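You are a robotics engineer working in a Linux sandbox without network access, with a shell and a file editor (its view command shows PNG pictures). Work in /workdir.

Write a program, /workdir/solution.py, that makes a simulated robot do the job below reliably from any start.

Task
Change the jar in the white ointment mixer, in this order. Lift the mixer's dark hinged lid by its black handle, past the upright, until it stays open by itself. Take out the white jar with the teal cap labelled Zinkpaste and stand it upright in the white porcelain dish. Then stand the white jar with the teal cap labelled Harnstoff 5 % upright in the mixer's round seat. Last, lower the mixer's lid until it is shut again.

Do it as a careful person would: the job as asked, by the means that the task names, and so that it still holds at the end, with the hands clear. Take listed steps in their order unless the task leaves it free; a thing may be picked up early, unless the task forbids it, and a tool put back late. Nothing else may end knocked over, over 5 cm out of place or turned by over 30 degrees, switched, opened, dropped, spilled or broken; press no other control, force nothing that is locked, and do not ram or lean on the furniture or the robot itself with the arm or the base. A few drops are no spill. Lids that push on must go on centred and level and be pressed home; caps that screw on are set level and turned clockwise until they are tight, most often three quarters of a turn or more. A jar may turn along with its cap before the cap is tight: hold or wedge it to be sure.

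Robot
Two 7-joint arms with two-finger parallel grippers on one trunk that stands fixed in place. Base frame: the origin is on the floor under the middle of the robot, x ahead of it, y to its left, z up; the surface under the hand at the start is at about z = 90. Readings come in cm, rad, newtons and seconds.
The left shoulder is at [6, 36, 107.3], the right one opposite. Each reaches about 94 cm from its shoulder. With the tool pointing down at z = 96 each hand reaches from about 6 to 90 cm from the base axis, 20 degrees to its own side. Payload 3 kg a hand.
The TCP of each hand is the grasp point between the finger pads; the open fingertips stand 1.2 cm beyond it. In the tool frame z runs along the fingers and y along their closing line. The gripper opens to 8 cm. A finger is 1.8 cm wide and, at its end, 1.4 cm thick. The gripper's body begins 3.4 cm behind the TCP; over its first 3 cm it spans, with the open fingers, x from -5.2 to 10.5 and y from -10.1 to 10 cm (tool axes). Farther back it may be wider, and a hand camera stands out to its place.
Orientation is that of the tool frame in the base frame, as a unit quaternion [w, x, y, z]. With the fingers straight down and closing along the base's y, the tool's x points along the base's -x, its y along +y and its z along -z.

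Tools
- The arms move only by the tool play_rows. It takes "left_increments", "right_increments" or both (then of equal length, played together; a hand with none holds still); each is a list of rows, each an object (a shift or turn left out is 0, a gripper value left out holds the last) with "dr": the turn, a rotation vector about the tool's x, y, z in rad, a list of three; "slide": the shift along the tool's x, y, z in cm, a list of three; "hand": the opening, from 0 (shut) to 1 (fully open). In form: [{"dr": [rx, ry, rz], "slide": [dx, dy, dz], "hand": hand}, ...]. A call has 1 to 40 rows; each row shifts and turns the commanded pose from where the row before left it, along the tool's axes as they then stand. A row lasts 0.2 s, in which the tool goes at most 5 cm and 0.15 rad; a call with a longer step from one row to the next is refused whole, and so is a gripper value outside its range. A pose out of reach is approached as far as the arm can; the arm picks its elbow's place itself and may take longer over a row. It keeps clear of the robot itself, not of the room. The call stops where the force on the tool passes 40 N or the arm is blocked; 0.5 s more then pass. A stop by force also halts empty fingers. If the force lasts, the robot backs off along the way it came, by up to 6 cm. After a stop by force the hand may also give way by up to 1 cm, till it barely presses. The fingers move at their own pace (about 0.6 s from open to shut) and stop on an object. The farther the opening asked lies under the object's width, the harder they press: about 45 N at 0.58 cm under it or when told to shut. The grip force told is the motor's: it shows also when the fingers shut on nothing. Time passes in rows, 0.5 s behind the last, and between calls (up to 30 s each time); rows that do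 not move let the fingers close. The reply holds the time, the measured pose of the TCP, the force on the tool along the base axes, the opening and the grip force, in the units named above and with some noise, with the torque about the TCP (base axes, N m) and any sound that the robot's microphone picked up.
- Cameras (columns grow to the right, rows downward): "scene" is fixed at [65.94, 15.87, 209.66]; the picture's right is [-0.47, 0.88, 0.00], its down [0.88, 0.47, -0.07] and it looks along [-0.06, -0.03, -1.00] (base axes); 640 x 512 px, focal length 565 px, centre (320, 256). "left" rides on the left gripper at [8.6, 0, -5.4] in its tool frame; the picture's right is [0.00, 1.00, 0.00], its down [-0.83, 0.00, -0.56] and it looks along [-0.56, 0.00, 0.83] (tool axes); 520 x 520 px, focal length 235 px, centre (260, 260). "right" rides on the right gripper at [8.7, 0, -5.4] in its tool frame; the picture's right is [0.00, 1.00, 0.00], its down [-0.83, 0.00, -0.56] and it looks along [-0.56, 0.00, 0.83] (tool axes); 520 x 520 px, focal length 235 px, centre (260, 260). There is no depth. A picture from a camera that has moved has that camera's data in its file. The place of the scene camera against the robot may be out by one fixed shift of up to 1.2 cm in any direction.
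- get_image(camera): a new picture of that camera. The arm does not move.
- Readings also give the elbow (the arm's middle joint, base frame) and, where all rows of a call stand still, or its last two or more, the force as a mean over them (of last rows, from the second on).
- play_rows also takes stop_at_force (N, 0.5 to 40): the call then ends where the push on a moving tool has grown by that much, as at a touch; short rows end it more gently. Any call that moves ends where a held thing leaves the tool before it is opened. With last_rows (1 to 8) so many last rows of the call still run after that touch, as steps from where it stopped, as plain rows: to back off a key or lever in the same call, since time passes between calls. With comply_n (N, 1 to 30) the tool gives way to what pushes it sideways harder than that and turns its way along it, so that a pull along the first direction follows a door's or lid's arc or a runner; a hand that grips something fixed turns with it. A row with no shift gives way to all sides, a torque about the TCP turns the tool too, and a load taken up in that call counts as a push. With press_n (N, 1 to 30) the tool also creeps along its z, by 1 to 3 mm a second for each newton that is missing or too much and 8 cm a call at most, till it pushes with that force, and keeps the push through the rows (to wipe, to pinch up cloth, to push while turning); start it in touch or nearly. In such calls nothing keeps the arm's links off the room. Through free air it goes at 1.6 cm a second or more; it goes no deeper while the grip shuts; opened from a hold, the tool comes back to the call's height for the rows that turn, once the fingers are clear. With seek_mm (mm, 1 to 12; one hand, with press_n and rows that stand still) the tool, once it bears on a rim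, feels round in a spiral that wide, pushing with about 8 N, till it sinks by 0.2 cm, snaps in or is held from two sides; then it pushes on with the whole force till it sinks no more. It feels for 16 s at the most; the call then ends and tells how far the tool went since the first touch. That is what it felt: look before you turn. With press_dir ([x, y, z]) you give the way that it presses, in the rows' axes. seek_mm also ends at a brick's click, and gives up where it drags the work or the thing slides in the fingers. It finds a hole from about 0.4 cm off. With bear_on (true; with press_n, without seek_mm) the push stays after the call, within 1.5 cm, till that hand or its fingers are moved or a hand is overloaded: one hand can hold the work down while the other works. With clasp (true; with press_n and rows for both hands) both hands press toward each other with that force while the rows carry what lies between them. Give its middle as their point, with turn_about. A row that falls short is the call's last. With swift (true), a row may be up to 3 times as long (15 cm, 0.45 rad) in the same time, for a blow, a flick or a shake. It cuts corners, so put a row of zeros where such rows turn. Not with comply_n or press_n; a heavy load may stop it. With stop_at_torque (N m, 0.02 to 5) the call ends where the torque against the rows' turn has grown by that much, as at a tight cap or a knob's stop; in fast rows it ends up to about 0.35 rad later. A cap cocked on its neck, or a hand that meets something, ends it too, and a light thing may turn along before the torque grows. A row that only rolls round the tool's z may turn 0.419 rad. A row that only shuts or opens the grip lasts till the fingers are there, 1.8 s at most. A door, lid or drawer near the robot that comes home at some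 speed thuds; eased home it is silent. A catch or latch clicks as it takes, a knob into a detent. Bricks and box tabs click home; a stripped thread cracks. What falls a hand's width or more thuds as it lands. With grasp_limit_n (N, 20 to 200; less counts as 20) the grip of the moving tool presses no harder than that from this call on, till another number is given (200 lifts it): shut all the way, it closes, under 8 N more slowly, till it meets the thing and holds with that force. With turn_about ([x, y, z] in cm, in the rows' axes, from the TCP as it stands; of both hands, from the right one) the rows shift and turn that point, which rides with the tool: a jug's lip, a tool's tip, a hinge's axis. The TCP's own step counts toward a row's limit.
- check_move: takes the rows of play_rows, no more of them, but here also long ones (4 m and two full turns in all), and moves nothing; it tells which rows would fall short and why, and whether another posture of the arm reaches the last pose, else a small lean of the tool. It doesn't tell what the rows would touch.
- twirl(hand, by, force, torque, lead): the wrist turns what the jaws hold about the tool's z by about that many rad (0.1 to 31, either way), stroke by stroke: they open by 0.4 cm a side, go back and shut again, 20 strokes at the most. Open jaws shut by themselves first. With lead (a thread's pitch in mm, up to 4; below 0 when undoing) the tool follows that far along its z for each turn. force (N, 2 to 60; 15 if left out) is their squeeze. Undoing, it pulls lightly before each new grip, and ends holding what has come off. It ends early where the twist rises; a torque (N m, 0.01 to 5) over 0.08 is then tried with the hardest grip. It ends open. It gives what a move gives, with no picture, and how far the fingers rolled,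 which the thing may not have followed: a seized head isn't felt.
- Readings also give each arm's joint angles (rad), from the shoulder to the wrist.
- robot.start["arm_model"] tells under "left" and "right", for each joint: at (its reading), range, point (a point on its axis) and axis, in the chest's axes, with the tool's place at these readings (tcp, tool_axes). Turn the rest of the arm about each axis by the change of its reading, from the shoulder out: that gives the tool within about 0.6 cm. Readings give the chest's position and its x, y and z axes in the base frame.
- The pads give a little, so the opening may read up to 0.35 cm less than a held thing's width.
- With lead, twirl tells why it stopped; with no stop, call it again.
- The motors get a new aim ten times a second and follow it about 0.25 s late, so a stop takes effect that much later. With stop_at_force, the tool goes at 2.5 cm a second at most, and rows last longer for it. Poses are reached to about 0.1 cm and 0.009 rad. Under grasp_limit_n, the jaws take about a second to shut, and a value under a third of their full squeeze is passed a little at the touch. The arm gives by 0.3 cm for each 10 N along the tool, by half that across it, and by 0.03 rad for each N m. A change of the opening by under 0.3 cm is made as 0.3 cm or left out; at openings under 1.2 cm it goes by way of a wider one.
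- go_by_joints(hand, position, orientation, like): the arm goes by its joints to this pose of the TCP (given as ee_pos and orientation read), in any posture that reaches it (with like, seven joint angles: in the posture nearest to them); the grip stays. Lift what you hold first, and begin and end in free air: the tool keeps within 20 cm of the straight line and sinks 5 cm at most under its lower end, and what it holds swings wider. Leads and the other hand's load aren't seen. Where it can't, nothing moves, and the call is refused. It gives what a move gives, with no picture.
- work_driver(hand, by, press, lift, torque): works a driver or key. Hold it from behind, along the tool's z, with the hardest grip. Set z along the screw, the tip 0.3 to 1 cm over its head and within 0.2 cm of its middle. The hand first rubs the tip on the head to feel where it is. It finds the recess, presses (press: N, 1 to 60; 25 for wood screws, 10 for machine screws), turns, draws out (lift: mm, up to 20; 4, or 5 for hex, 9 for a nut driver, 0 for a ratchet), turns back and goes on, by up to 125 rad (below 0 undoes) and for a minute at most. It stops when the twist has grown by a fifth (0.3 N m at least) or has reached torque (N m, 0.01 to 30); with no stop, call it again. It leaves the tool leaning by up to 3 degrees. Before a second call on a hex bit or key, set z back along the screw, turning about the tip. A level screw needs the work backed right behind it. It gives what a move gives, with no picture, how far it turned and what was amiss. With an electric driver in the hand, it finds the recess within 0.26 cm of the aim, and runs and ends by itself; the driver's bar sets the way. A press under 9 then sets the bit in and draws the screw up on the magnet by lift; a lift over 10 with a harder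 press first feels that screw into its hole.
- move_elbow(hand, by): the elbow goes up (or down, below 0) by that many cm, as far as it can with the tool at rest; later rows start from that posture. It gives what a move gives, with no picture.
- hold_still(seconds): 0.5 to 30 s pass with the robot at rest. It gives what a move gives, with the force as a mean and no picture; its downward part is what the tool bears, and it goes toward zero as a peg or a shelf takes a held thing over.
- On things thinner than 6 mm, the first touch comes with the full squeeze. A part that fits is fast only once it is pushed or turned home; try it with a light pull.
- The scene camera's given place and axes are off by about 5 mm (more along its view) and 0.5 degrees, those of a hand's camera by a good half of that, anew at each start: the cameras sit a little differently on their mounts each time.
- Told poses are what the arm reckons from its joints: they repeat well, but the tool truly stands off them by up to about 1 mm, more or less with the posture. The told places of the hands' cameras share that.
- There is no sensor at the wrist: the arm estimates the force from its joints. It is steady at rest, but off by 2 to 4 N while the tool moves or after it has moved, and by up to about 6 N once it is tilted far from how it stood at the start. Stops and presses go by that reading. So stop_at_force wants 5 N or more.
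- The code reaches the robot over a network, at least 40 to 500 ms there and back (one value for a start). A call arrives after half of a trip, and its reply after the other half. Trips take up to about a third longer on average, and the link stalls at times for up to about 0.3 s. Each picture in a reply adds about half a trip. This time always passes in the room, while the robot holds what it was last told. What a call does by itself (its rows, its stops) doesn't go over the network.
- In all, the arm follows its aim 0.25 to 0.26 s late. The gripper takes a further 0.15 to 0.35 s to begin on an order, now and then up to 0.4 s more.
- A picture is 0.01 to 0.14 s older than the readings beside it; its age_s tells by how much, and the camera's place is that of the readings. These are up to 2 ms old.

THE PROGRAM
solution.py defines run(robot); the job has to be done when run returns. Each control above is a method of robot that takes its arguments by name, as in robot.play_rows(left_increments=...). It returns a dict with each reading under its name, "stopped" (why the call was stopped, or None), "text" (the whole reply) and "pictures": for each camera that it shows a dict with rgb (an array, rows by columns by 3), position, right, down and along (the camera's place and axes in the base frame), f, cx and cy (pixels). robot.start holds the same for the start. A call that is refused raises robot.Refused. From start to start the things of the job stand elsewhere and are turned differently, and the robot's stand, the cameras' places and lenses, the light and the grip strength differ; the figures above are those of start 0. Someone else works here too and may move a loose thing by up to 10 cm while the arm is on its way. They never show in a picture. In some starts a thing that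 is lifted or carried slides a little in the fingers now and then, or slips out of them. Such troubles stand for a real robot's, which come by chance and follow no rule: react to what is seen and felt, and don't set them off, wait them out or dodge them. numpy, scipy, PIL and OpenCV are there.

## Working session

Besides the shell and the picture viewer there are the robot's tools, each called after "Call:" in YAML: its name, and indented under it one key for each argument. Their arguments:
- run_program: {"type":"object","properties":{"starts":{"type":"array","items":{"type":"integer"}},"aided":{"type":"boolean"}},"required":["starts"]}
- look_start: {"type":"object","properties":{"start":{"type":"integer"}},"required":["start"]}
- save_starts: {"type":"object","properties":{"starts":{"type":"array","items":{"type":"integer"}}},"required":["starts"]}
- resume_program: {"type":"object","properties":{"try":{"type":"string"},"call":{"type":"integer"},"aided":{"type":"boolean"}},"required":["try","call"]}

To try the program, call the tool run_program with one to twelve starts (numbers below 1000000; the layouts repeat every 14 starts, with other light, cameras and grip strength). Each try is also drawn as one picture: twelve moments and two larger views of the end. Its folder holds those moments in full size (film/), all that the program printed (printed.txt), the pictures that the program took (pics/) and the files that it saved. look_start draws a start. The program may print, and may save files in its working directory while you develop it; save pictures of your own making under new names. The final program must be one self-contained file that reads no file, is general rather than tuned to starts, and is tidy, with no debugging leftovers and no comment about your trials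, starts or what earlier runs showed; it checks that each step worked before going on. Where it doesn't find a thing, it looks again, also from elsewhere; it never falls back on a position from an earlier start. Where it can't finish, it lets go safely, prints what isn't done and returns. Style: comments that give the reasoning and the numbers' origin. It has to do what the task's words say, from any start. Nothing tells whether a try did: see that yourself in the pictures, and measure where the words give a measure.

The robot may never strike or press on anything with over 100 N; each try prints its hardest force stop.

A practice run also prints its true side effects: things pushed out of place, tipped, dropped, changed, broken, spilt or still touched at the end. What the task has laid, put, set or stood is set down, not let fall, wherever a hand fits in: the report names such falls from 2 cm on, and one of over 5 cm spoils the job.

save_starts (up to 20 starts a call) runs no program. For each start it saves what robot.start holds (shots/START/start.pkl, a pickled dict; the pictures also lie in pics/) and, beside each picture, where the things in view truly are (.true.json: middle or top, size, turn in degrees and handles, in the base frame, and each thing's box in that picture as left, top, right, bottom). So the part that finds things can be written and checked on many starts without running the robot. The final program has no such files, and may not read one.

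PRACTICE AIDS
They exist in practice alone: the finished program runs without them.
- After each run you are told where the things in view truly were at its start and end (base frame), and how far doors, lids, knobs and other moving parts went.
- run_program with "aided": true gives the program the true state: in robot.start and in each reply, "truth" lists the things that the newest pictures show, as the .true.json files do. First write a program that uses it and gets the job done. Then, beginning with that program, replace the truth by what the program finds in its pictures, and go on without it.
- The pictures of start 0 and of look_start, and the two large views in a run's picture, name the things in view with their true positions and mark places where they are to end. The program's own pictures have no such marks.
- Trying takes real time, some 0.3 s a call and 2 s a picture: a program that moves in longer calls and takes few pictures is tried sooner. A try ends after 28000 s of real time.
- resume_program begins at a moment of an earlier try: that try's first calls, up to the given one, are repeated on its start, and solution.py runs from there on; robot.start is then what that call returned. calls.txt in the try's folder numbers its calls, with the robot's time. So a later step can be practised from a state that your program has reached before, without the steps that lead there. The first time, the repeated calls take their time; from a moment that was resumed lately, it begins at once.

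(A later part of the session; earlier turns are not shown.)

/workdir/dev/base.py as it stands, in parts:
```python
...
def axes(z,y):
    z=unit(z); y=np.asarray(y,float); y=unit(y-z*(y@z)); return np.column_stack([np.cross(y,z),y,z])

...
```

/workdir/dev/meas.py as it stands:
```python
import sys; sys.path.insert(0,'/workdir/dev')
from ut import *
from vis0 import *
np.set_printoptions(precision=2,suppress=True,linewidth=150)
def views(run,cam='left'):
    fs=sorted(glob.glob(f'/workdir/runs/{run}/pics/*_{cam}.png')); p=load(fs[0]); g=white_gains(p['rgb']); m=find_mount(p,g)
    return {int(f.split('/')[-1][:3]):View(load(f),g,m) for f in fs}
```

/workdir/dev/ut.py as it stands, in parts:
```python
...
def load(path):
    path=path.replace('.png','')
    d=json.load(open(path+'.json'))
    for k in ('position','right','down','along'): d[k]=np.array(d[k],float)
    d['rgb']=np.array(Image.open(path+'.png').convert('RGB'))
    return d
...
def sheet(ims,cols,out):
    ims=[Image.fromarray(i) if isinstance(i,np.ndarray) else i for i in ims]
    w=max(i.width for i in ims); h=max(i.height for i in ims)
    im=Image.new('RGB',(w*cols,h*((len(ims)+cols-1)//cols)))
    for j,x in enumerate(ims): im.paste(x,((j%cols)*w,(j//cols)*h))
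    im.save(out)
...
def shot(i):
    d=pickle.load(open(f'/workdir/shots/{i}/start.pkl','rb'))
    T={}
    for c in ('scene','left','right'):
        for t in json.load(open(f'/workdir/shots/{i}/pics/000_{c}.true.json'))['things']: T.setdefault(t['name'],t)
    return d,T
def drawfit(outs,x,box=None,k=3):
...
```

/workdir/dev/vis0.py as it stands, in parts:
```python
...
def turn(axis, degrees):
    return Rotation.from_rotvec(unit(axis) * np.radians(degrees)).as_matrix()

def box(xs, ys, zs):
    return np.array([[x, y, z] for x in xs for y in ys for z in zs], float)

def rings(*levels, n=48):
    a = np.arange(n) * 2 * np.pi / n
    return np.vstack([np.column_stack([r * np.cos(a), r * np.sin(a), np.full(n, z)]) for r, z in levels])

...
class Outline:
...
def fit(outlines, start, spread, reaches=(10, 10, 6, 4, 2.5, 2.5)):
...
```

```bash
cd /workdir/dev; cat > m2.py <<'EOF'
from meas import *
ims=[]
V=views('009_start12')
for k in (5,7,43,45,48,51):
    o=[Outline(V[k],V[k].light,lambda x:rings((x[3],0),(x[3],-.15))+x[:3],0.04)]
    x,q=fit(o,[81.8,-9.9,94.25,5.92],[1,1,.05,.02],(6,6,4,2.5,2.5)); print('dish',k,x,q); ims.append(drawfit(o,x))
def hood(piv,t): return piv+box([-22,0],[-11.95,11.95],[-.4,5.55])@turn(Y,t).T
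for run,piv in (('012_start12',[83.5,25,105.5]),('012_start0',[83.5,30,105.5]),('012_start14',[83.5,30,105.5]),('013_start12',[83.5,25,105.5])):
    V=views(run); K=list(V); 
    for k in ([K[-1]] if run[:3]=='012' else K[-16:-6]):
        v=V[k]; out=[]
        for nm,im,st in (('dark',v.dark,.05),('mix',0.3*v.dark+v.blue*v.light,.025)):
            o=Outline(v,im,lambda x:hood(piv,x[0]),st)
            S=[]
            for t in range(0,102,2):
                x,q=fit([o],[t],[2],(5,3)); S.append((q[0],x[0]))
            S.sort(reverse=True); x,q=fit([o],[S[0][1]],[3],(4,2.5,2.5)); sec=[s for s in S if abs(s[1]-x[0])>5][0]
            out.append('%s %.1f q%.2f (2nd %.0f %.2f)'%(nm,x[0],q[0],sec[1],sec[0]))
        print(run,k,np.round(v.eye-piv),out)
        if run[:3]=='012' or k in K[-16:-6:4]: ims.append(drawfit([o],x,(0,0,520,520),1))
sheet([i.resize((400,int(400*i.height/i.width))) for i in ims],4,'/workdir/pics/a.png')
EOF
python3 m2.py
```

```text
dish 5 [81.53 -9.91 94.26  5.93] [np.float64(1.0)]
dish 7 [81.6  -9.82 94.26  5.93] [np.float64(1.0)]
dish 43 [81.68 -9.85 94.25  5.92] [np.float64(1.0)]
dish 45 [81.69 -9.82 94.23  5.92] [np.float64(0.575)]
dish 48 [81.67 -9.79 94.22  5.92] [np.float64(0.5)]
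dish 51 [81.67 -9.81 94.25  5.92] [np.float64(0.6833333333333333)]
012_start12 43 [-13.  -0.  24.] ['dark 100.1 q0.85 (2nd 68 0.53)', 'mix 100.1 q0.96 (2nd 68 0.57)']
012_start0 44 [-12.   0.  24.] ['dark 100.1 q0.87 (2nd 69 0.53)', 'mix 100.1 q0.91 (2nd 69 0.53)']
012_start14 45 [-13.   0.  24.] ['dark 99.8 q0.86 (2nd 68 0.53)', 'mix 99.9 q0.94 (2nd 68 0.57)']
013_start12 31 [-1. -0. 18.] ['dark 100.0 q0.00 (2nd 94 0.00)', 'mix 100.0 q0.00 (2nd 94 0.00)']
013_start12 34 [-1. -0. 18.] ['dark 100.0 q0.00 (2nd 94 0.00)', 'mix 100.0 q0.00 (2nd 94 0.00)']
013_start12 37 [-11.  -0.  21.] ['dark 100.0 q0.79 (2nd 89 0.07)', 'mix 100.0 q0.90 (2nd 53 0.07)']
013_start12 39 [-11.  -0.  21.] ['dark 100.0 q0.79 (2nd 89 0.06)', 'mix 100.0 q0.92 (2nd 53 0.07)']
013_start12 42 [-9. 12. 15.] ['dark 97.9 q0.60 (2nd 92 0.33)', 'mix 97.9 q0.43 (2nd 92 0.40)']
013_start12 48 [-15.  12.  10.] ['dark 60.3 q0.43 (2nd 68 0.34)', 'mix 60.6 q0.47 (2nd 68 0.34)']
013_start12 50 [-15.  12.  10.] ['dark 61.3 q0.47 (2nd 68 0.34)', 'mix 61.3 q0.53 (2nd 68 0.37)']
013_start12 52 [-18.  11.  11.] ['dark 66.6 q0.76 (2nd 58 0.71)', 'mix 66.6 q0.80 (2nd 58 0.71)']
013_start12 55 [-21.   6.  24.] ['dark 66.2 q0.88 (2nd 96 0.51)', 'mix 66.2 q0.91 (2nd 94 0.51)']
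013_start12 57 [-15.  -0.  26.] ['dark 50.2 q0.60 (2nd 68 0.55)', 'mix 50.2 q0.57 (2nd 66 0.53)']
```

View /workdir/pics/a.png

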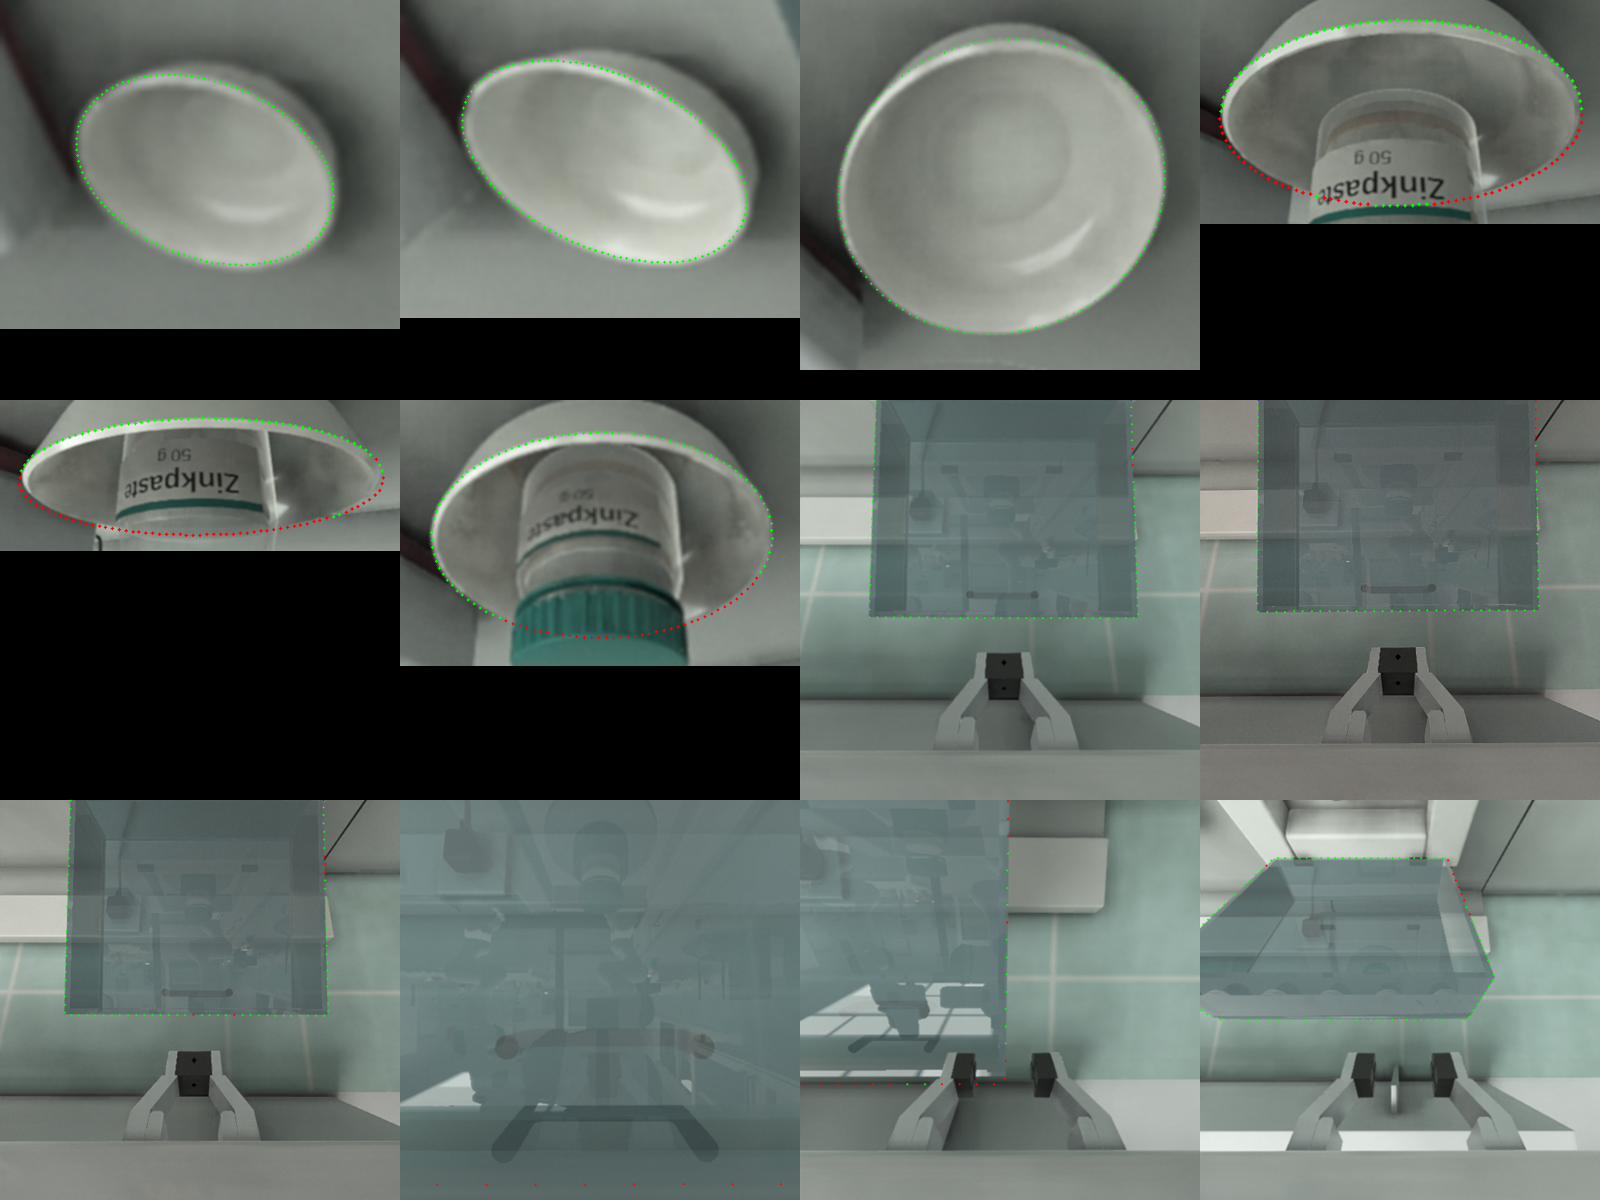

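```bash
cd /workdir/dev; cat > p1.py <<'EOF'
"""Change the jar in the ointment mixer: open the lid, stand the old jar in the dish, seat the new one, shut the lid.

Every place comes from the pictures: the outline of a simple solid of known size is fitted to the edges that a
camera shows. Lengths are in cm, angles in degrees, forces in newtons.
"""
import cv2
import numpy as np
from scipy.spatial.transform import Rotation

X, Y, Z = np.eye(3)


# ---------------------------------------------------------------- geometry

def turn(axis, degrees):
    return Rotation.from_rotvec(np.asarray(axis, float) * np.radians(degrees)).as_matrix()


def leaning(tilt, heading=0.0):
    """Tool axes with the fingers swung forward from straight down by tilt, the camera on the near, low side."""
    return turn(Z, heading) @ turn(Y, -tilt) @ np.diag([-1.0, 1.0, -1.0])


def bearing(vector):
    return np.degrees(np.arctan2(vector[1], vector[0]))


def apart(a, b):
    """Distance in plan."""
    return float(np.hypot(a[0] - b[0], a[1] - b[1]))


def box(xs, ys, zs):
    return np.array([[x, y, z] for x in xs for y in ys for z in zs], float)


def rings(*levels, n=48):
    """Points on circles about z, each given as (radius, z)."""
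    a = np.arange(n) * 2 * np.pi / n
    return np.vstack([np.column_stack([r * np.cos(a), r * np.sin(a), np.full(n, z)]) for r, z in levels])


# ---------------------------------------------------------------- the things' own sizes, measured off pictures

BENCH = 90.0        # nominal height of the work top; the mixer, once found, gives the true one

# Mixer axes: origin in the middle of the hinge, x from its front to its back, y along the hinge, z up.
HINGE_HEIGHT = 15.5
HOOD = box([-22, 0], [-11.95, 11.95], [-0.4, 5.55])     # the lid is a box of 0.5 cm sheet, open below
HOOD_EDGE = np.array([-22, 0, 5.55])                    # its upper front edge
HOOD_WALL = np.array([-18.5, 11.72, 0.4])               # a place to pinch its left wall
BAR, BAR_RADIUS = np.array([-19.5, 0, 8.5]), 0.5        # the handle's bar
BAR_SOLID = BAR + rings((0.2, -4.4), (0.48, -3.95), (0.48, 3.95), (0.2, 4.4), n=16)[:, [0, 2, 1]]
FULLY_OPEN = 100.0
KEYS = [("green", box([-26.27, -24.63], [-3.42, -0.58], [-5.5, -5.0])),     # START
        ("red", box([-26.27, -24.63], [-7.92, -5.08], [-5.5, -5.0])),       # STOP
        ("red", box([-26.88, -24.02], [-12.35, -10.75], [-5.5, -4.9]))]     # power switch
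SEAT = np.array([-12, 0, -3.8])                         # middle of the seat's floor
SEAT_CUP = rings((3.75, 3.1), (3.75, -0.3))             # the teal cup round it, from that floor
# What the hand has to keep off, as (low corner, high corner).
FIXTURES = [([-28.5, -13, -16], [-22, 13, -4.6]),       # key panel
            ([-31, -8, -12], [-28, -4, -7]),            # time dial
            ([-22.3, -13, -16], [1.5, 13, -0.5]),       # housing
            ([-0.5, -12, 0], [13, 12, 23]),             # open lid
            ([1.5, -99, 31.5], [25, 99, 60]),           # wall shelf with its brackets
            ([-99, -99, -20], [99, 99, -15.5])]         # work top

# A jar's place is the middle of the top of its cap.
JAR_HEIGHT, JAR_RADIUS = 7.55, 2.98
CAP = rings((2.88, 0), (2.98, -0.15), (2.98, -1.5), (2.9, -2.0))
JAR = rings((JAR_RADIUS, 0), (JAR_RADIUS, -JAR_HEIGHT), n=16)

# The dish's place is the middle of its flat floor, which is just as wide as a jar.
DISH_FLOOR, DISH_DEPTH, DISH_RADIUS = 0.7, 3.55, 5.92
DISH_RIM = rings((DISH_RADIUS, DISH_DEPTH), (DISH_RADIUS, DISH_DEPTH - 0.15))

# The hand in tool axes, from the robot's description and from pictures of it.
TIP = 1.2           # the fingertips stand this far beyond the TCP
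FINGER = 0.95       # half a finger's width
CAMERA_AT = np.array([8.572, 0.0, -5.402])
CAMERA_AXES = np.array([[0, -0.827, -0.5622], [1, 0, 0], [0, -0.5622, 0.827]])
OPEN_PAD = np.array([[0.9, 4.88, 0.94], [0.9, 4.9, -0.46], [-0.9, 4.81, -0.53], [-0.9, 4.0, -0.5],
                     [-0.9, 4.01, 0.9], [-0.9, 4.08, 1.32], [0.9, 3.82, 0.92]])
HAND = np.vstack([box([-2.2, 2.2], np.linspace(-10.1, 10.1, 9), [-3.4, -10]),       # body
                  box([-5.3], [-1.7, 1.7], [-4.7, -8.2]),                           # its plug
                  box([7.5, 9.3, 11.2], [-1.3, 1.3], [-4.9, -8.2]),                 # camera
                  box([-1, 1], [-6.6, 6.6], [-2.4]),                                # open fingers' knuckles
                  rings((5.5, -12), (5.5, -20), (5.5, -28), n=8)])                  # wrist
SHOULDER = np.array([6.0, 36.0, 107.3])
# The arm's last joint axis passes 8.8 cm beside its wrist centre, 20.7 cm behind the TCP. Stretched, the wrist
# centre is 71.9 cm from the shoulder; the last centimetre is left unused, for the arm tracks badly there.
WRIST_BACK, WRIST_ASIDE, ARM_LENGTH = 20.7, 8.8, 71.0


class Trouble(Exception):
    """A step cannot be finished."""


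# ---------------------------------------------------------------- pictures

def white_gains(rgb):
    """Channel gains that undo a camera's colour cast: most of this room is grey or white."""
    px = cv2.GaussianBlur(rgb.astype(np.float32), (0, 0), 1.0).reshape(-1, 3)
    px = px[(px[:, 1] > 60) & (px.max(1) < 245)]
    return (1 / np.median(px / px[:, 1:2], 0)).astype(np.float32)


class View:
    """A picture with its camera's geometry and with maps in which one kind of thing stands out."""

    def __init__(self, picture, gains, mount=None):
        roll, shift = mount or (np.eye(3), np.zeros(3))
        told = np.column_stack([picture["right"], picture["down"], picture["along"]])
        self.axes = told @ roll
        self.eye = np.asarray(picture["position"], float) + told @ shift
        self.f = picture["f"]
        self.centre = np.array([picture["cx"], picture["cy"]]) - 0.5
        r, g, b = np.moveaxis(cv2.GaussianBlur(picture["rgb"].astype(np.float32), (0, 0), 0.8) * gains, -1, 0)
        level = (r + g + b) / 3 + 8
        exposure = float(np.median(level))
        # Linear in the light, so that a blurred edge stays where it is.
        self.light = level / exposure
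        self.dark = -self.light
        self.tint = (np.minimum(g, b) - r) / exposure
        self.smoke = (b - g) / exposure - 0.3 * self.light      # the hood is darker and bluer than the wall tiles
        # Independent of the light, for thresholds.
        self.red = (r - np.maximum(g, b)) / level
        self.green = (g - np.maximum(r, b)) / level
        self.teal = (np.minimum(g, b) - r) / level
        self.free = np.ones(level.shape, np.float32)

    def pixel(self, points):
        c = (np.asarray(points, float) - self.eye) @ self.axes
        return self.centre + self.f * c[..., :2] / np.maximum(c[..., 2:], 0.5)

    def on_level(self, pixel, z):
        ray = self.axes @ np.append((np.asarray(pixel, float) - self.centre) / self.f, 1.0)
        return self.eye + ray * (z - self.eye[2]) / ray[2]

    def hide(self, solid):
        """Leave out what lies behind this convex solid."""
        hull = cv2.convexHull(np.clip(self.pixel(solid), -9999, 9999).astype(np.int32))
        cv2.fillConvexPoly(self.free, hull, 0)

    def patches(self, mask, least):
        """Middle and area, in pixels, of each patch of the mask."""
        _, _, stats, middles = cv2.connectedComponentsWithStats((mask & (self.free > 0)).astype(np.uint8))
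        return [(m, a) for m, a in zip(middles[1:], stats[1:, cv2.CC_STAT_AREA]) if a >= least]


def sample(image, pixels):
    """The image's values at these places, NaN outside it."""
    p = np.asarray(pixels, np.float32)
    flat = p.reshape(p.shape[0], -1, 2)
    return cv2.remap(image, flat[..., 0], flat[..., 1], cv2.INTER_LINEAR,
                     borderMode=cv2.BORDER_CONSTANT, borderValue=np.nan).reshape(p.shape[:-1])


class Outline:
    """The outline of a convex solid, body(x), which in image is brighter than its ground by at least step."""

    POINTS = 120

    def __init__(self, view, image, body, step):
        self.view, self.image, self.body, self.step = view, image, body, step

    def search(self, x, reach):
        """Spread points along the outline and find the edge within reach pixels of each."""
        px = self.view.pixel(self.body(x))
        i = cv2.convexHull(px.astype(np.float32), returnPoints=False)[:, 0]
        j = np.roll(i, -1)
        along = np.append(0, np.cumsum(np.linalg.norm(px[j] - px[i], axis=1)))
        s = (np.arange(self.POINTS) + 0.5) * along[-1] / self.POINTS
        k = np.searchsorted(along, s) - 1
        self.i, self.j, self.share = i[k], j[k], ((s - along[k]) / np.diff(along)[k])[:, None]
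        d = px[self.j] - px[self.i]
        self.normal = np.column_stack([d[:, 1], -d[:, 0]]) / np.linalg.norm(d, axis=1)[:, None]
        base = self.points(x)
        offsets = np.arange(-reach - 1.5, reach + 1.75, 0.5)
        profile = sample(self.image, base[:, None] + offsets[None, :, None] * self.normal[:, None])
        fall, offsets = np.nan_to_num(profile[:, :-4] - profile[:, 4:]), offsets[2:-2]
        k = 1 + np.argmax((fall * np.exp(-0.5 * (offsets / reach) ** 2))[:, 1:-1], axis=1)
        a, b, c = (fall[np.arange(len(k)), k + m] for m in (-1, 0, 1))
        shift = offsets[k] + 0.5 * np.clip((c - a) / (2 * np.maximum(2 * b - a - c, 1e-6)), -1, 1)
        self.edge = base + shift[:, None] * self.normal
        self.seen = sample(self.view.free, base) > 0.99
        self.weight = self.seen * np.clip(b / self.step - 0.5, 0, 1)

    def points(self, x):
        px = self.view.pixel(self.body(x))
        return px[self.i] * (1 - self.share) + px[self.j] * self.share

    def residual(self, x):
        return np.sum((self.points(x) - self.edge) * self.normal, axis=1)

    def support(self, x):
        """The share of the visible outline that lies on an edge; a mere scrap of it in view counts for little."""
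        hits = (self.weight > 0.5) & (np.abs(self.residual(x)) < 1.5)
        return hits.sum() / max(self.seen.sum(), 0.4 * self.POINTS)


WIDE, NARROW = (12, 10, 6, 4, 2.5, 2.5), (5, 4, 2.5, 2.5)      # search reaches in pixels, round by round


def fit(outlines, start, spread, reaches=WIDE):
    """Robust least squares from start, which is trusted to about spread. Gives x and each outline's support."""
    start, spread = np.array(start, float), np.array(spread, float)
    x = start

    def residual(v):
        return np.concatenate([o.residual(v) for o in outlines])

    for reach in reaches:
        for o in outlines:
            o.search(x, reach)
        weight, r = np.concatenate([o.weight for o in outlines]), residual(x)
        jac = np.column_stack([(residual(x + 1e-3 * e) - r) / 1e-3 for e in np.diag(spread)])
        dx = np.zeros(len(x))
        for scale in (0.6, 0.4, 0.3, 0.3):
            # Neighbouring points share their errors, so each counts for a fifth.
            w = 0.2 * weight / (1 + ((r + jac @ dx) / (scale * reach)) ** 2) ** 2
            dx = -np.linalg.solve((jac.T * w) @ jac + np.eye(len(x)), (jac.T * w) @ r + (x - start) / spread)
        x = x + dx * spread
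    return x, np.array([o.support(x) for o in outlines])


def find_mount(picture, gains):
    """How a hand camera really sits (roll, shift), from where it shows the two open finger pads."""
    view = View(picture, gains)
    view.eye, view.axes = np.zeros(3), np.eye(3)
    pads = [(OPEN_PAD * [1, side, 1] - CAMERA_AT) @ CAMERA_AXES for side in (-1, 1)]
    outlines = [Outline(view, view.dark, lambda x, p=p: (p - x[:3]) @ turn(Z, x[3]), 0.1) for p in pads]
    for guess in ([0, 0, 0], [0, 0.4, 0.5], [0, -0.4, -0.5], [0.4, 0, 0], [-0.4, 0, 0], [0, 0.4, -0.5], [0, -0.4, 0.5]):
        x, support = fit(outlines, guess + [0], [0.5, 0.5, 0.5, 1], (16, 12, 8, 5, 3, 2.5))
        if support.min() > 0.7:
            return turn(Z, x[3]), x[:3]
    return None


# ---------------------------------------------------------------- finding the things

class Mixer:
    """The mixer's place, as (x, y, z of the hinge, heading)."""

    def __init__(self, place):
        self.place = np.array(place, float)
        self.hinge, self.heading = self.place[:3], self.place[3]
        self.axes = turn(Z, self.heading)
        self.bench = self.hinge[2] - HINGE_HEIGHT

    def at(self, points, lid_angle=0.0):
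        """Base coordinates of points of the mixer, or of its lid at that angle."""
        return self.hinge + np.asarray(points, float) @ (self.axes @ turn(Y, lid_angle)).T

    def local(self, points):
        return (np.asarray(points, float) - self.hinge) @ self.axes

    def pose(self, point, tilt):
        return self.at(point), leaning(tilt, self.heading)

    def refined(self, views, spread):
        """Fitted to the shut lid, its handle and the keys. Gives the mixer and the support of those five."""
        parts = [("tint", HOOD, 0.015), ("dark", BAR_SOLID, 0.06)] + [(colour, key, 0.05) for colour, key in KEYS]
        outlines = [Outline(view, getattr(view, image), lambda x, solid=solid: Mixer(x).at(solid), step)
                    for view in views for image, solid, step in parts]
        place, support = fit(outlines, self.place, spread)
        return Mixer(place), support.reshape(len(views), -1).max(0)

    def lid_angle(self, view):
        """The angle at which the hood's outline fits best, None if it fits nowhere."""
        outline = [Outline(view, view.smoke, lambda x: self.at(HOOD, x[0]), 0.025)]
        tries = [fit(outline, [angle], [2], (6, 3)) for angle in np.arange(0, FULLY_OPEN + 1, 2.5)]
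        angle, support = fit(outline, max(tries, key=lambda t: t[1][0])[0], [3], NARROW)
        return float(angle[0]) if support[0] > 0.6 else None


def spot_mixer(view):
    """The mixer is known by its row of keys: red, red and green. Gives (support, mixer) for each such row."""
    switch, stop, start = (KEYS[i][1].mean(0) for i in (2, 1, 0))
    level = BENCH + HINGE_HEIGHT + start[2]
    reds = [view.on_level(m, level) for m, _ in view.patches(view.red > 0.15, 12)]
    greens = [view.on_level(m, level) for m, _ in view.patches(view.green > 0.06, 12)]
    found = []
    for green in greens:
        for red in reds:
            middle = red + (green - red) * apart(stop, switch) / apart(start, switch)
            if abs(apart(green, red) - apart(start, switch)) < 1.5 and any(apart(r, middle) < 1 for r in reds):
                heading = bearing(green - red) - 90
                guess = Mixer([*(green - turn(Z, heading) @ start), heading])
                mixer, support = guess.refined([view], [1.5, 1.5, 0.5, 3])
                if support.mean() > 0.55:
                    found.append((support.mean(), mixer))
    return found


def fit_dish(views, guess, reaches=WIDE):
    """The dish's place from its bright rim, and the rim's support in the last view."""
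    outlines = [Outline(view, view.light, lambda x: DISH_RIM + x, 0.04) for view in views]
    place, support = fit(outlines, guess, [1.5, 1.5, 0.05], reaches)
    return place, support[-1]


def spot_dish(view, bench):
    """Gives (support, place) for each bright disc that has the dish's width at the height of its rim."""
    cell, floor = 0.4, bench + DISH_FLOOR
    xs, ys = np.arange(25, 105, cell), np.arange(-70, 70, cell)
    grid = np.stack(np.meshgrid(xs, ys, [floor + DISH_DEPTH], indexing="ij"), -1)[:, :, 0]
    slope = np.nan_to_num(np.gradient(sample(np.where(view.free > 0, view.light, np.nan), view.pixel(grid))))
    slope /= np.hypot(*slope) + 0.02        # its direction counts, not the contrast
    offset = cell * np.mgrid[-17:18, -17:18]
    radius = np.hypot(*offset) + 1e-6
    ring = np.exp(-((radius - DISH_RADIUS) / 0.35) ** 2)
    score = -sum(cv2.filter2D(s, -1, ring * o / radius) for s, o in zip(slope, offset)) / ring.sum()
    peaks = np.argwhere((score > 0.2) & (score == cv2.dilate(score, np.ones((11, 11)))))
    fits = [fit_dish([view], [xs[i], ys[j], floor], NARROW) for i, j in peaks]
    return [(support, place) for place, support in fits if support > 0.7]


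def fit_cap(views, guess, height_spread=0.3):
    """An upright jar's place from its teal cap, and the cap's support in the last view."""
    outlines = [Outline(view, view.tint, lambda x: CAP + x, 0.06) for view in views]
    place, support = fit(outlines, guess, [2, 2, height_spread])
    return place, support[-1]


def spot_caps(view, floors):
    """Gives (support, place) for each upright jar that stands on one of these heights."""
    found = []
    for middle, area in view.patches(view.teal > 0.22, 150):
        for floor in floors:
            guess = view.on_level(middle, floor + JAR_HEIGHT - 1) + Z
            size = np.pi * (JAR_RADIUS * view.f / max((guess - view.eye) @ view.axes[:, 2], 1)) ** 2
            if 0.3 * size < area < 3 * size:
                place, support = fit_cap([view], guess, 0.1)
                if support > 0.7:
                    found.append((support, place))
    return found
EOF
cat > t1.py <<'EOF'
import sys; sys.path.insert(0,'/workdir/dev')
from ut import *
from p1 import *
np.set_printoptions(precision=1,suppress=True,linewidth=200)
import time
for i in range(54):
    d,T=shot(i); out=[]
    piv=np.array(T['ointment mixer lid']['pivot']); dish=np.array(T['catch dish']['top']); new=piv+[-35.5,-19,-8]
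    t0=time.time()
    for c in ('scene','left','right'):
        p=d['pictures'][c]; g=white_gains(p['rgb']); m=None if c=='scene' else find_mount(p,g)
        v=View(p,g,m)
        if c!='scene' and m is None: out.append('NOMOUNT')
        M=spot_mixer(v); D=spot_dish(v,90); C=spot_caps(v,[90])
        out.append('M'+','.join('%.1f/%.0f(%.0f)'%(apart(x.hinge,piv),x.heading,s*10) for s,x in M)+' D'+','.join('%.1f(%.0f)'%(apart(x,dish),s*10) for s,x in D)+' C'+','.join('%.1f(%.0f)'%(apart(x,new),s*10) for s,x in C))
    print(i,' | '.join(out))
print(time.time()-t0)
EOF
python3 t1.py
```

```text
0 M1.7/0(10) D1.8(10) C1.5(10) | M0.3/0(10) D0.3(9) C0.3(10) | M0.4/-0(9) D0.5(10) C0.2(10)
1 M1.7/0(10) D1.7(10) C1.6(10) | M0.2/-0(10) D0.1(10) C0.1(10) | M0.3/0(9) D0.5(10) C0.3(10)
2 M0.5/-0(10) D0.5(10) C0.7(10) | M0.3/0(10) D0.6(9) C0.2(10) | M0.3/0(9) D0.5(10) C0.1(10)
3 M0.9/-0(10) D1.0(10) C1.1(10) | M0.5/0(10) D0.4(10) C0.3(10) | M0.5/0(9) D0.5(9) C0.3(10)
4 M0.7/-0(10) D0.8(8) C0.7(10) | M0.4/-0(10) D0.7(9) C0.3(10) | M0.1/-0(9) D0.4(10) C0.1(10)
5 M0.4/-0(10) D0.2(8) C0.5(10) | M0.1/0(10) D0.5(10) C0.2(10) | M0.2/-0(9) D0.3(10) C0.0(10)
6 M0.5/-0(9) D0.6(8) C0.8(10) | M0.1/0(9) D0.5(10) C0.1(10) | M0.2/-0(9) D0.6(10) C0.1(10)
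7 M0.7/-0(10) D0.7(10) C0.7(10) | M0.2/0(10) D0.4(9) C0.1(10) | M0.2/-0(9) D0.4(10) C0.2(10)
8 M1.6/-0(10) D1.8(8) C1.8(10) | M0.2/0(10) D0.4(10) C0.2(10) | M0.1/-0(9) D0.4(10) C0.1(10)
9 M0.7/-0(9) D0.7(8) C0.8(10) | M0.1/-0(10) D0.3(10) C0.2(10) | M0.5/0(9) D0.1(10) C0.3(10)
10 M1.0/-0(10) D1.1(10) C1.0(10) | M0.3/0(10) D0.6(10) C0.3(10) | M0.1/0(9) D0.3(10) C0.1(10)
11 M0.6/0(10) D0.5(9) C1.0(10) | M0.2/0(10) D0.5(9) C0.2(10) | M0.3/-0(9) D0.9(9) C0.3(10)
12 M0.6/-0(10) D0.4(7) C0.5(10) | M0.0/0(10) D0.4(10) C0.2(10) | M0.2/0(9) D0.1(8) C0.2(10)
13 M0.4/-0(10) D0.5(10) C0.4(10) | M0.1/0(10) D0.5(10) C0.1(9) | M0.2/-0(9) D0.6(10) C0.2(10)
14 M0.2/-0(10) D57.2(7),0.4(10) C0.3(10) | M0.2/0(10) D0.4(10) C0.2(10) | M0.6/0(9) D0.7(10) C0.6(10)
15 M1.2/-0(10) D1.1(10) C1.2(10) | M0.4/-0(10) D0.8(10) C0.4(10) | M0.6/-0(9) D0.4(8) C0.5(10)
16 M0.6/0(10) D55.0(7),0.9(8) C0.8(10) | M0.1/-0(10) D0.3(10) C0.1(10) | M0.2/0(9) D0.5(10) C0.0(10)
17 M0.5/0(10) D0.2(10) C0.1(10) | M0.2/0(10) D0.3(10) C0.1(10) | M0.0/-0(9) D0.4(10) C0.1(10)
18 M0.7/0(10) D0.6(10) C0.6(10) | M0.1/-0(10) D0.2(9) C0.3(10) | M0.3/0(9) D0.2(10) C0.2(10)
19 M0.6/-0(10) D0.6(10) C0.7(10) | M0.3/0(10) D0.2(9) C0.3(10) | M0.4/-1(9) D0.3(10) C0.2(10)
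20 M0.7/0(10) D1.1(10) C0.9(10) | M0.3/0(10) D24.2(7),0.4(9) C0.2(10) | M0.2/-0(9) D0.2(10) C0.3(10)
21 M0.9/-0(10) D1.0(10) C1.0(10) | M0.4/-0(10) D0.7(10) C0.3(10) | M0.3/-0(9) D0.7(10) C0.3(10)
22 M0.9/-1(10) D0.9(10) C0.6(10) | M0.2/0(10) D0.1(10) C0.2(10) | M0.1/-0(9) D0.6(10) C0.1(10)
23 M0.5/-0(10) D0.5(10) C0.6(10) | M0.0/0(10) D0.5(10) C0.1(10) | M0.2/0(9) D0.1(10) C0.2(10)
24 M0.3/0(10) D0.7(10) C125.5(10),0.6(10) | M0.1/0(10) D0.3(10) C0.1(10) | M0.6/0(9) D0.4(10) C0.3(10)
25 M0.7/-0(10) D0.6(10) C0.9(10) | M0.1/0(10) D0.4(10) C0.2(10) | M0.2/0(9) D0.2(9) C0.3(10)
26 M1.6/-0(10) D1.7(9) C1.6(10) | M0.2/0(10) D0.9(10) C0.3(10) | M0.5/-0(9) D0.9(8) C0.5(10)
27 M0.1/0(10) D0.5(9) C0.5(9) | M0.4/0(10) D0.7(10) C0.3(10) | M0.3/0(9) D0.0(9) C0.4(10)
28 M1.0/-0(10) D0.8(10) C1.0(10) | M0.5/0(9) D0.5(9) C0.3(10) | M0.3/-0(9) D0.7(9) C0.3(10)
29 M0.9/-0(10) D1.0(10) C0.9(10) | M0.1/0(10) D0.3(9) C0.1(9) | M0.2/0(9) D0.4(9) C0.1(10)
30 M1.1/-1(10) D1.0(10) C1.2(10) | M0.4/-0(10) D0.2(9) C0.3(10) | M0.3/0(9) D0.3(9) C0.3(10)
31 M1.3/0(10) D1.5(9) C1.6(10) | M0.3/-0(9) D0.8(10) C | M0.1/-0(9) D0.3(10) C0.1(10)
32 M0.6/-0(10) D0.8(8) C0.7(10) | M0.1/0(10) D0.6(9) C0.1(8) | M0.1/0(9) D0.5(10) C0.1(10)
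33 M0.5/0(9) D0.6(10) C0.6(10) | M0.1/0(10) D0.2(10) C0.1(10) | M0.4/0(9) D0.1(9) C0.2(10)
34 M0.7/0(10) D0.9(10),68.4(7) C0.9(10) | M0.3/-0(10) D0.8(10) C0.4(10) | M0.2/-0(9) D0.3(10) C0.1(10)
35 M0.9/-0(10) D1.0(8) C0.8(10) | M0.2/0(10) D0.2(10) C0.2(10) | M0.2/0(9) D0.2(10) C0.1(10)
36 M0.8/-0(10) D0.8(8) C0.7(10) | M0.2/0(9) D0.7(10) C0.2(10) | M0.1/-0(9) D0.5(10) C0.1(10)
37 M0.4/-0(10) D C0.4(10) | M0.1/0(10) D0.5(9) C0.4(10) | M0.3/-0(9) D0.4(10) C0.3(10)
38 M0.4/-0(10) D0.3(7) C0.5(10) | M0.2/0(9) D0.5(10) C0.2(10) | M0.2/0(9) D0.4(10) C0.1(10)
39 M1.6/-1(9) D1.6(10) C1.8(10) | M0.2/0(10) D0.3(10) C0.3(9) | M0.3/0(9) D0.1(10) C0.3(10)
40 M1.9/-1(10) D1.9(10) C2.2(10) | M0.2/0(10) D0.4(9) C0.1(10) | M0.2/-0(9) D0.2(9) C0.3(10)
41 M0.7/0(10) D C1.0(10) | M0.5/-0(10) D0.7(9) C0.4(10) | M0.2/-0(9) D0.3(8) C0.4(10)
42 M1.1/0(10) D1.2(7) C1.3(10) | M0.2/0(10) D0.6(10) C0.2(10) | M0.7/-0(9) D0.8(9) C0.5(10)
43 M1.0/0(10) D C1.6(10) | M0.2/-0(9) D0.4(9) C0.3(10) | M0.3/0(9) D0.3(10) C0.3(10)
44 M0.9/-1(10) D1.1(10) C0.9(10) | M0.1/-0(10) D0.4(10) C0.0(10) | M0.2/-0(9) D0.3(10) C0.2(10)
45 M0.7/-1(10) D0.6(8) C0.7(10) | M0.3/-0(9) D0.2(10) C0.1(10) | M0.4/-0(9) D0.4(10) C0.4(10)
46 M0.6/-1(10) D0.6(10) C0.4(10) | M0.2/0(10) D0.5(10) C0.1(10) | M0.2/-0(9) D0.6(9) C0.1(10)
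47 M0.4/0(10) D0.4(10) C0.6(10) | M0.2/0(10) D0.2(9) C0.1(10) | M0.2/0(9) D0.0(10) C0.3(10)
48 M0.6/-0(10) D0.5(9) C0.5(10) | M0.1/0(10) D0.4(9) C0.2(10) | M0.3/0(9) D0.5(10) C0.2(10)
49 M0.7/-0(10) D0.8(8) C0.7(10) | M0.5/0(10) D0.4(10) C0.4(10) | M0.0/-0(9) D0.4(10) C0.1(10)
50 M0.8/0(10) D1.0(8) C0.7(10) | M0.1/0(10) D0.5(10) C0.1(10) | M0.3/0(9) D0.3(10) C0.2(10)
51 M0.2/0(10) D0.3(9) C0.2(10) | M0.3/0(10) D0.6(10) C0.2(8) | M0.4/0(9) D0.7(10) C0.2(10)
52 M0.6/-0(10) D0.4(7) C0.5(10) | M0.4/0(10) D0.7(10) C0.3(10) | M0.6/1(9) D0.5(10) C0.2(10)
53 M1.5/-0(10) D1.8(10) C1.6(10) | M0.3/0(10) D0.3(10) C0.2(10) | M0.4/0(9) D0.5(10) C0.2(10)
0.7041270732879639
```

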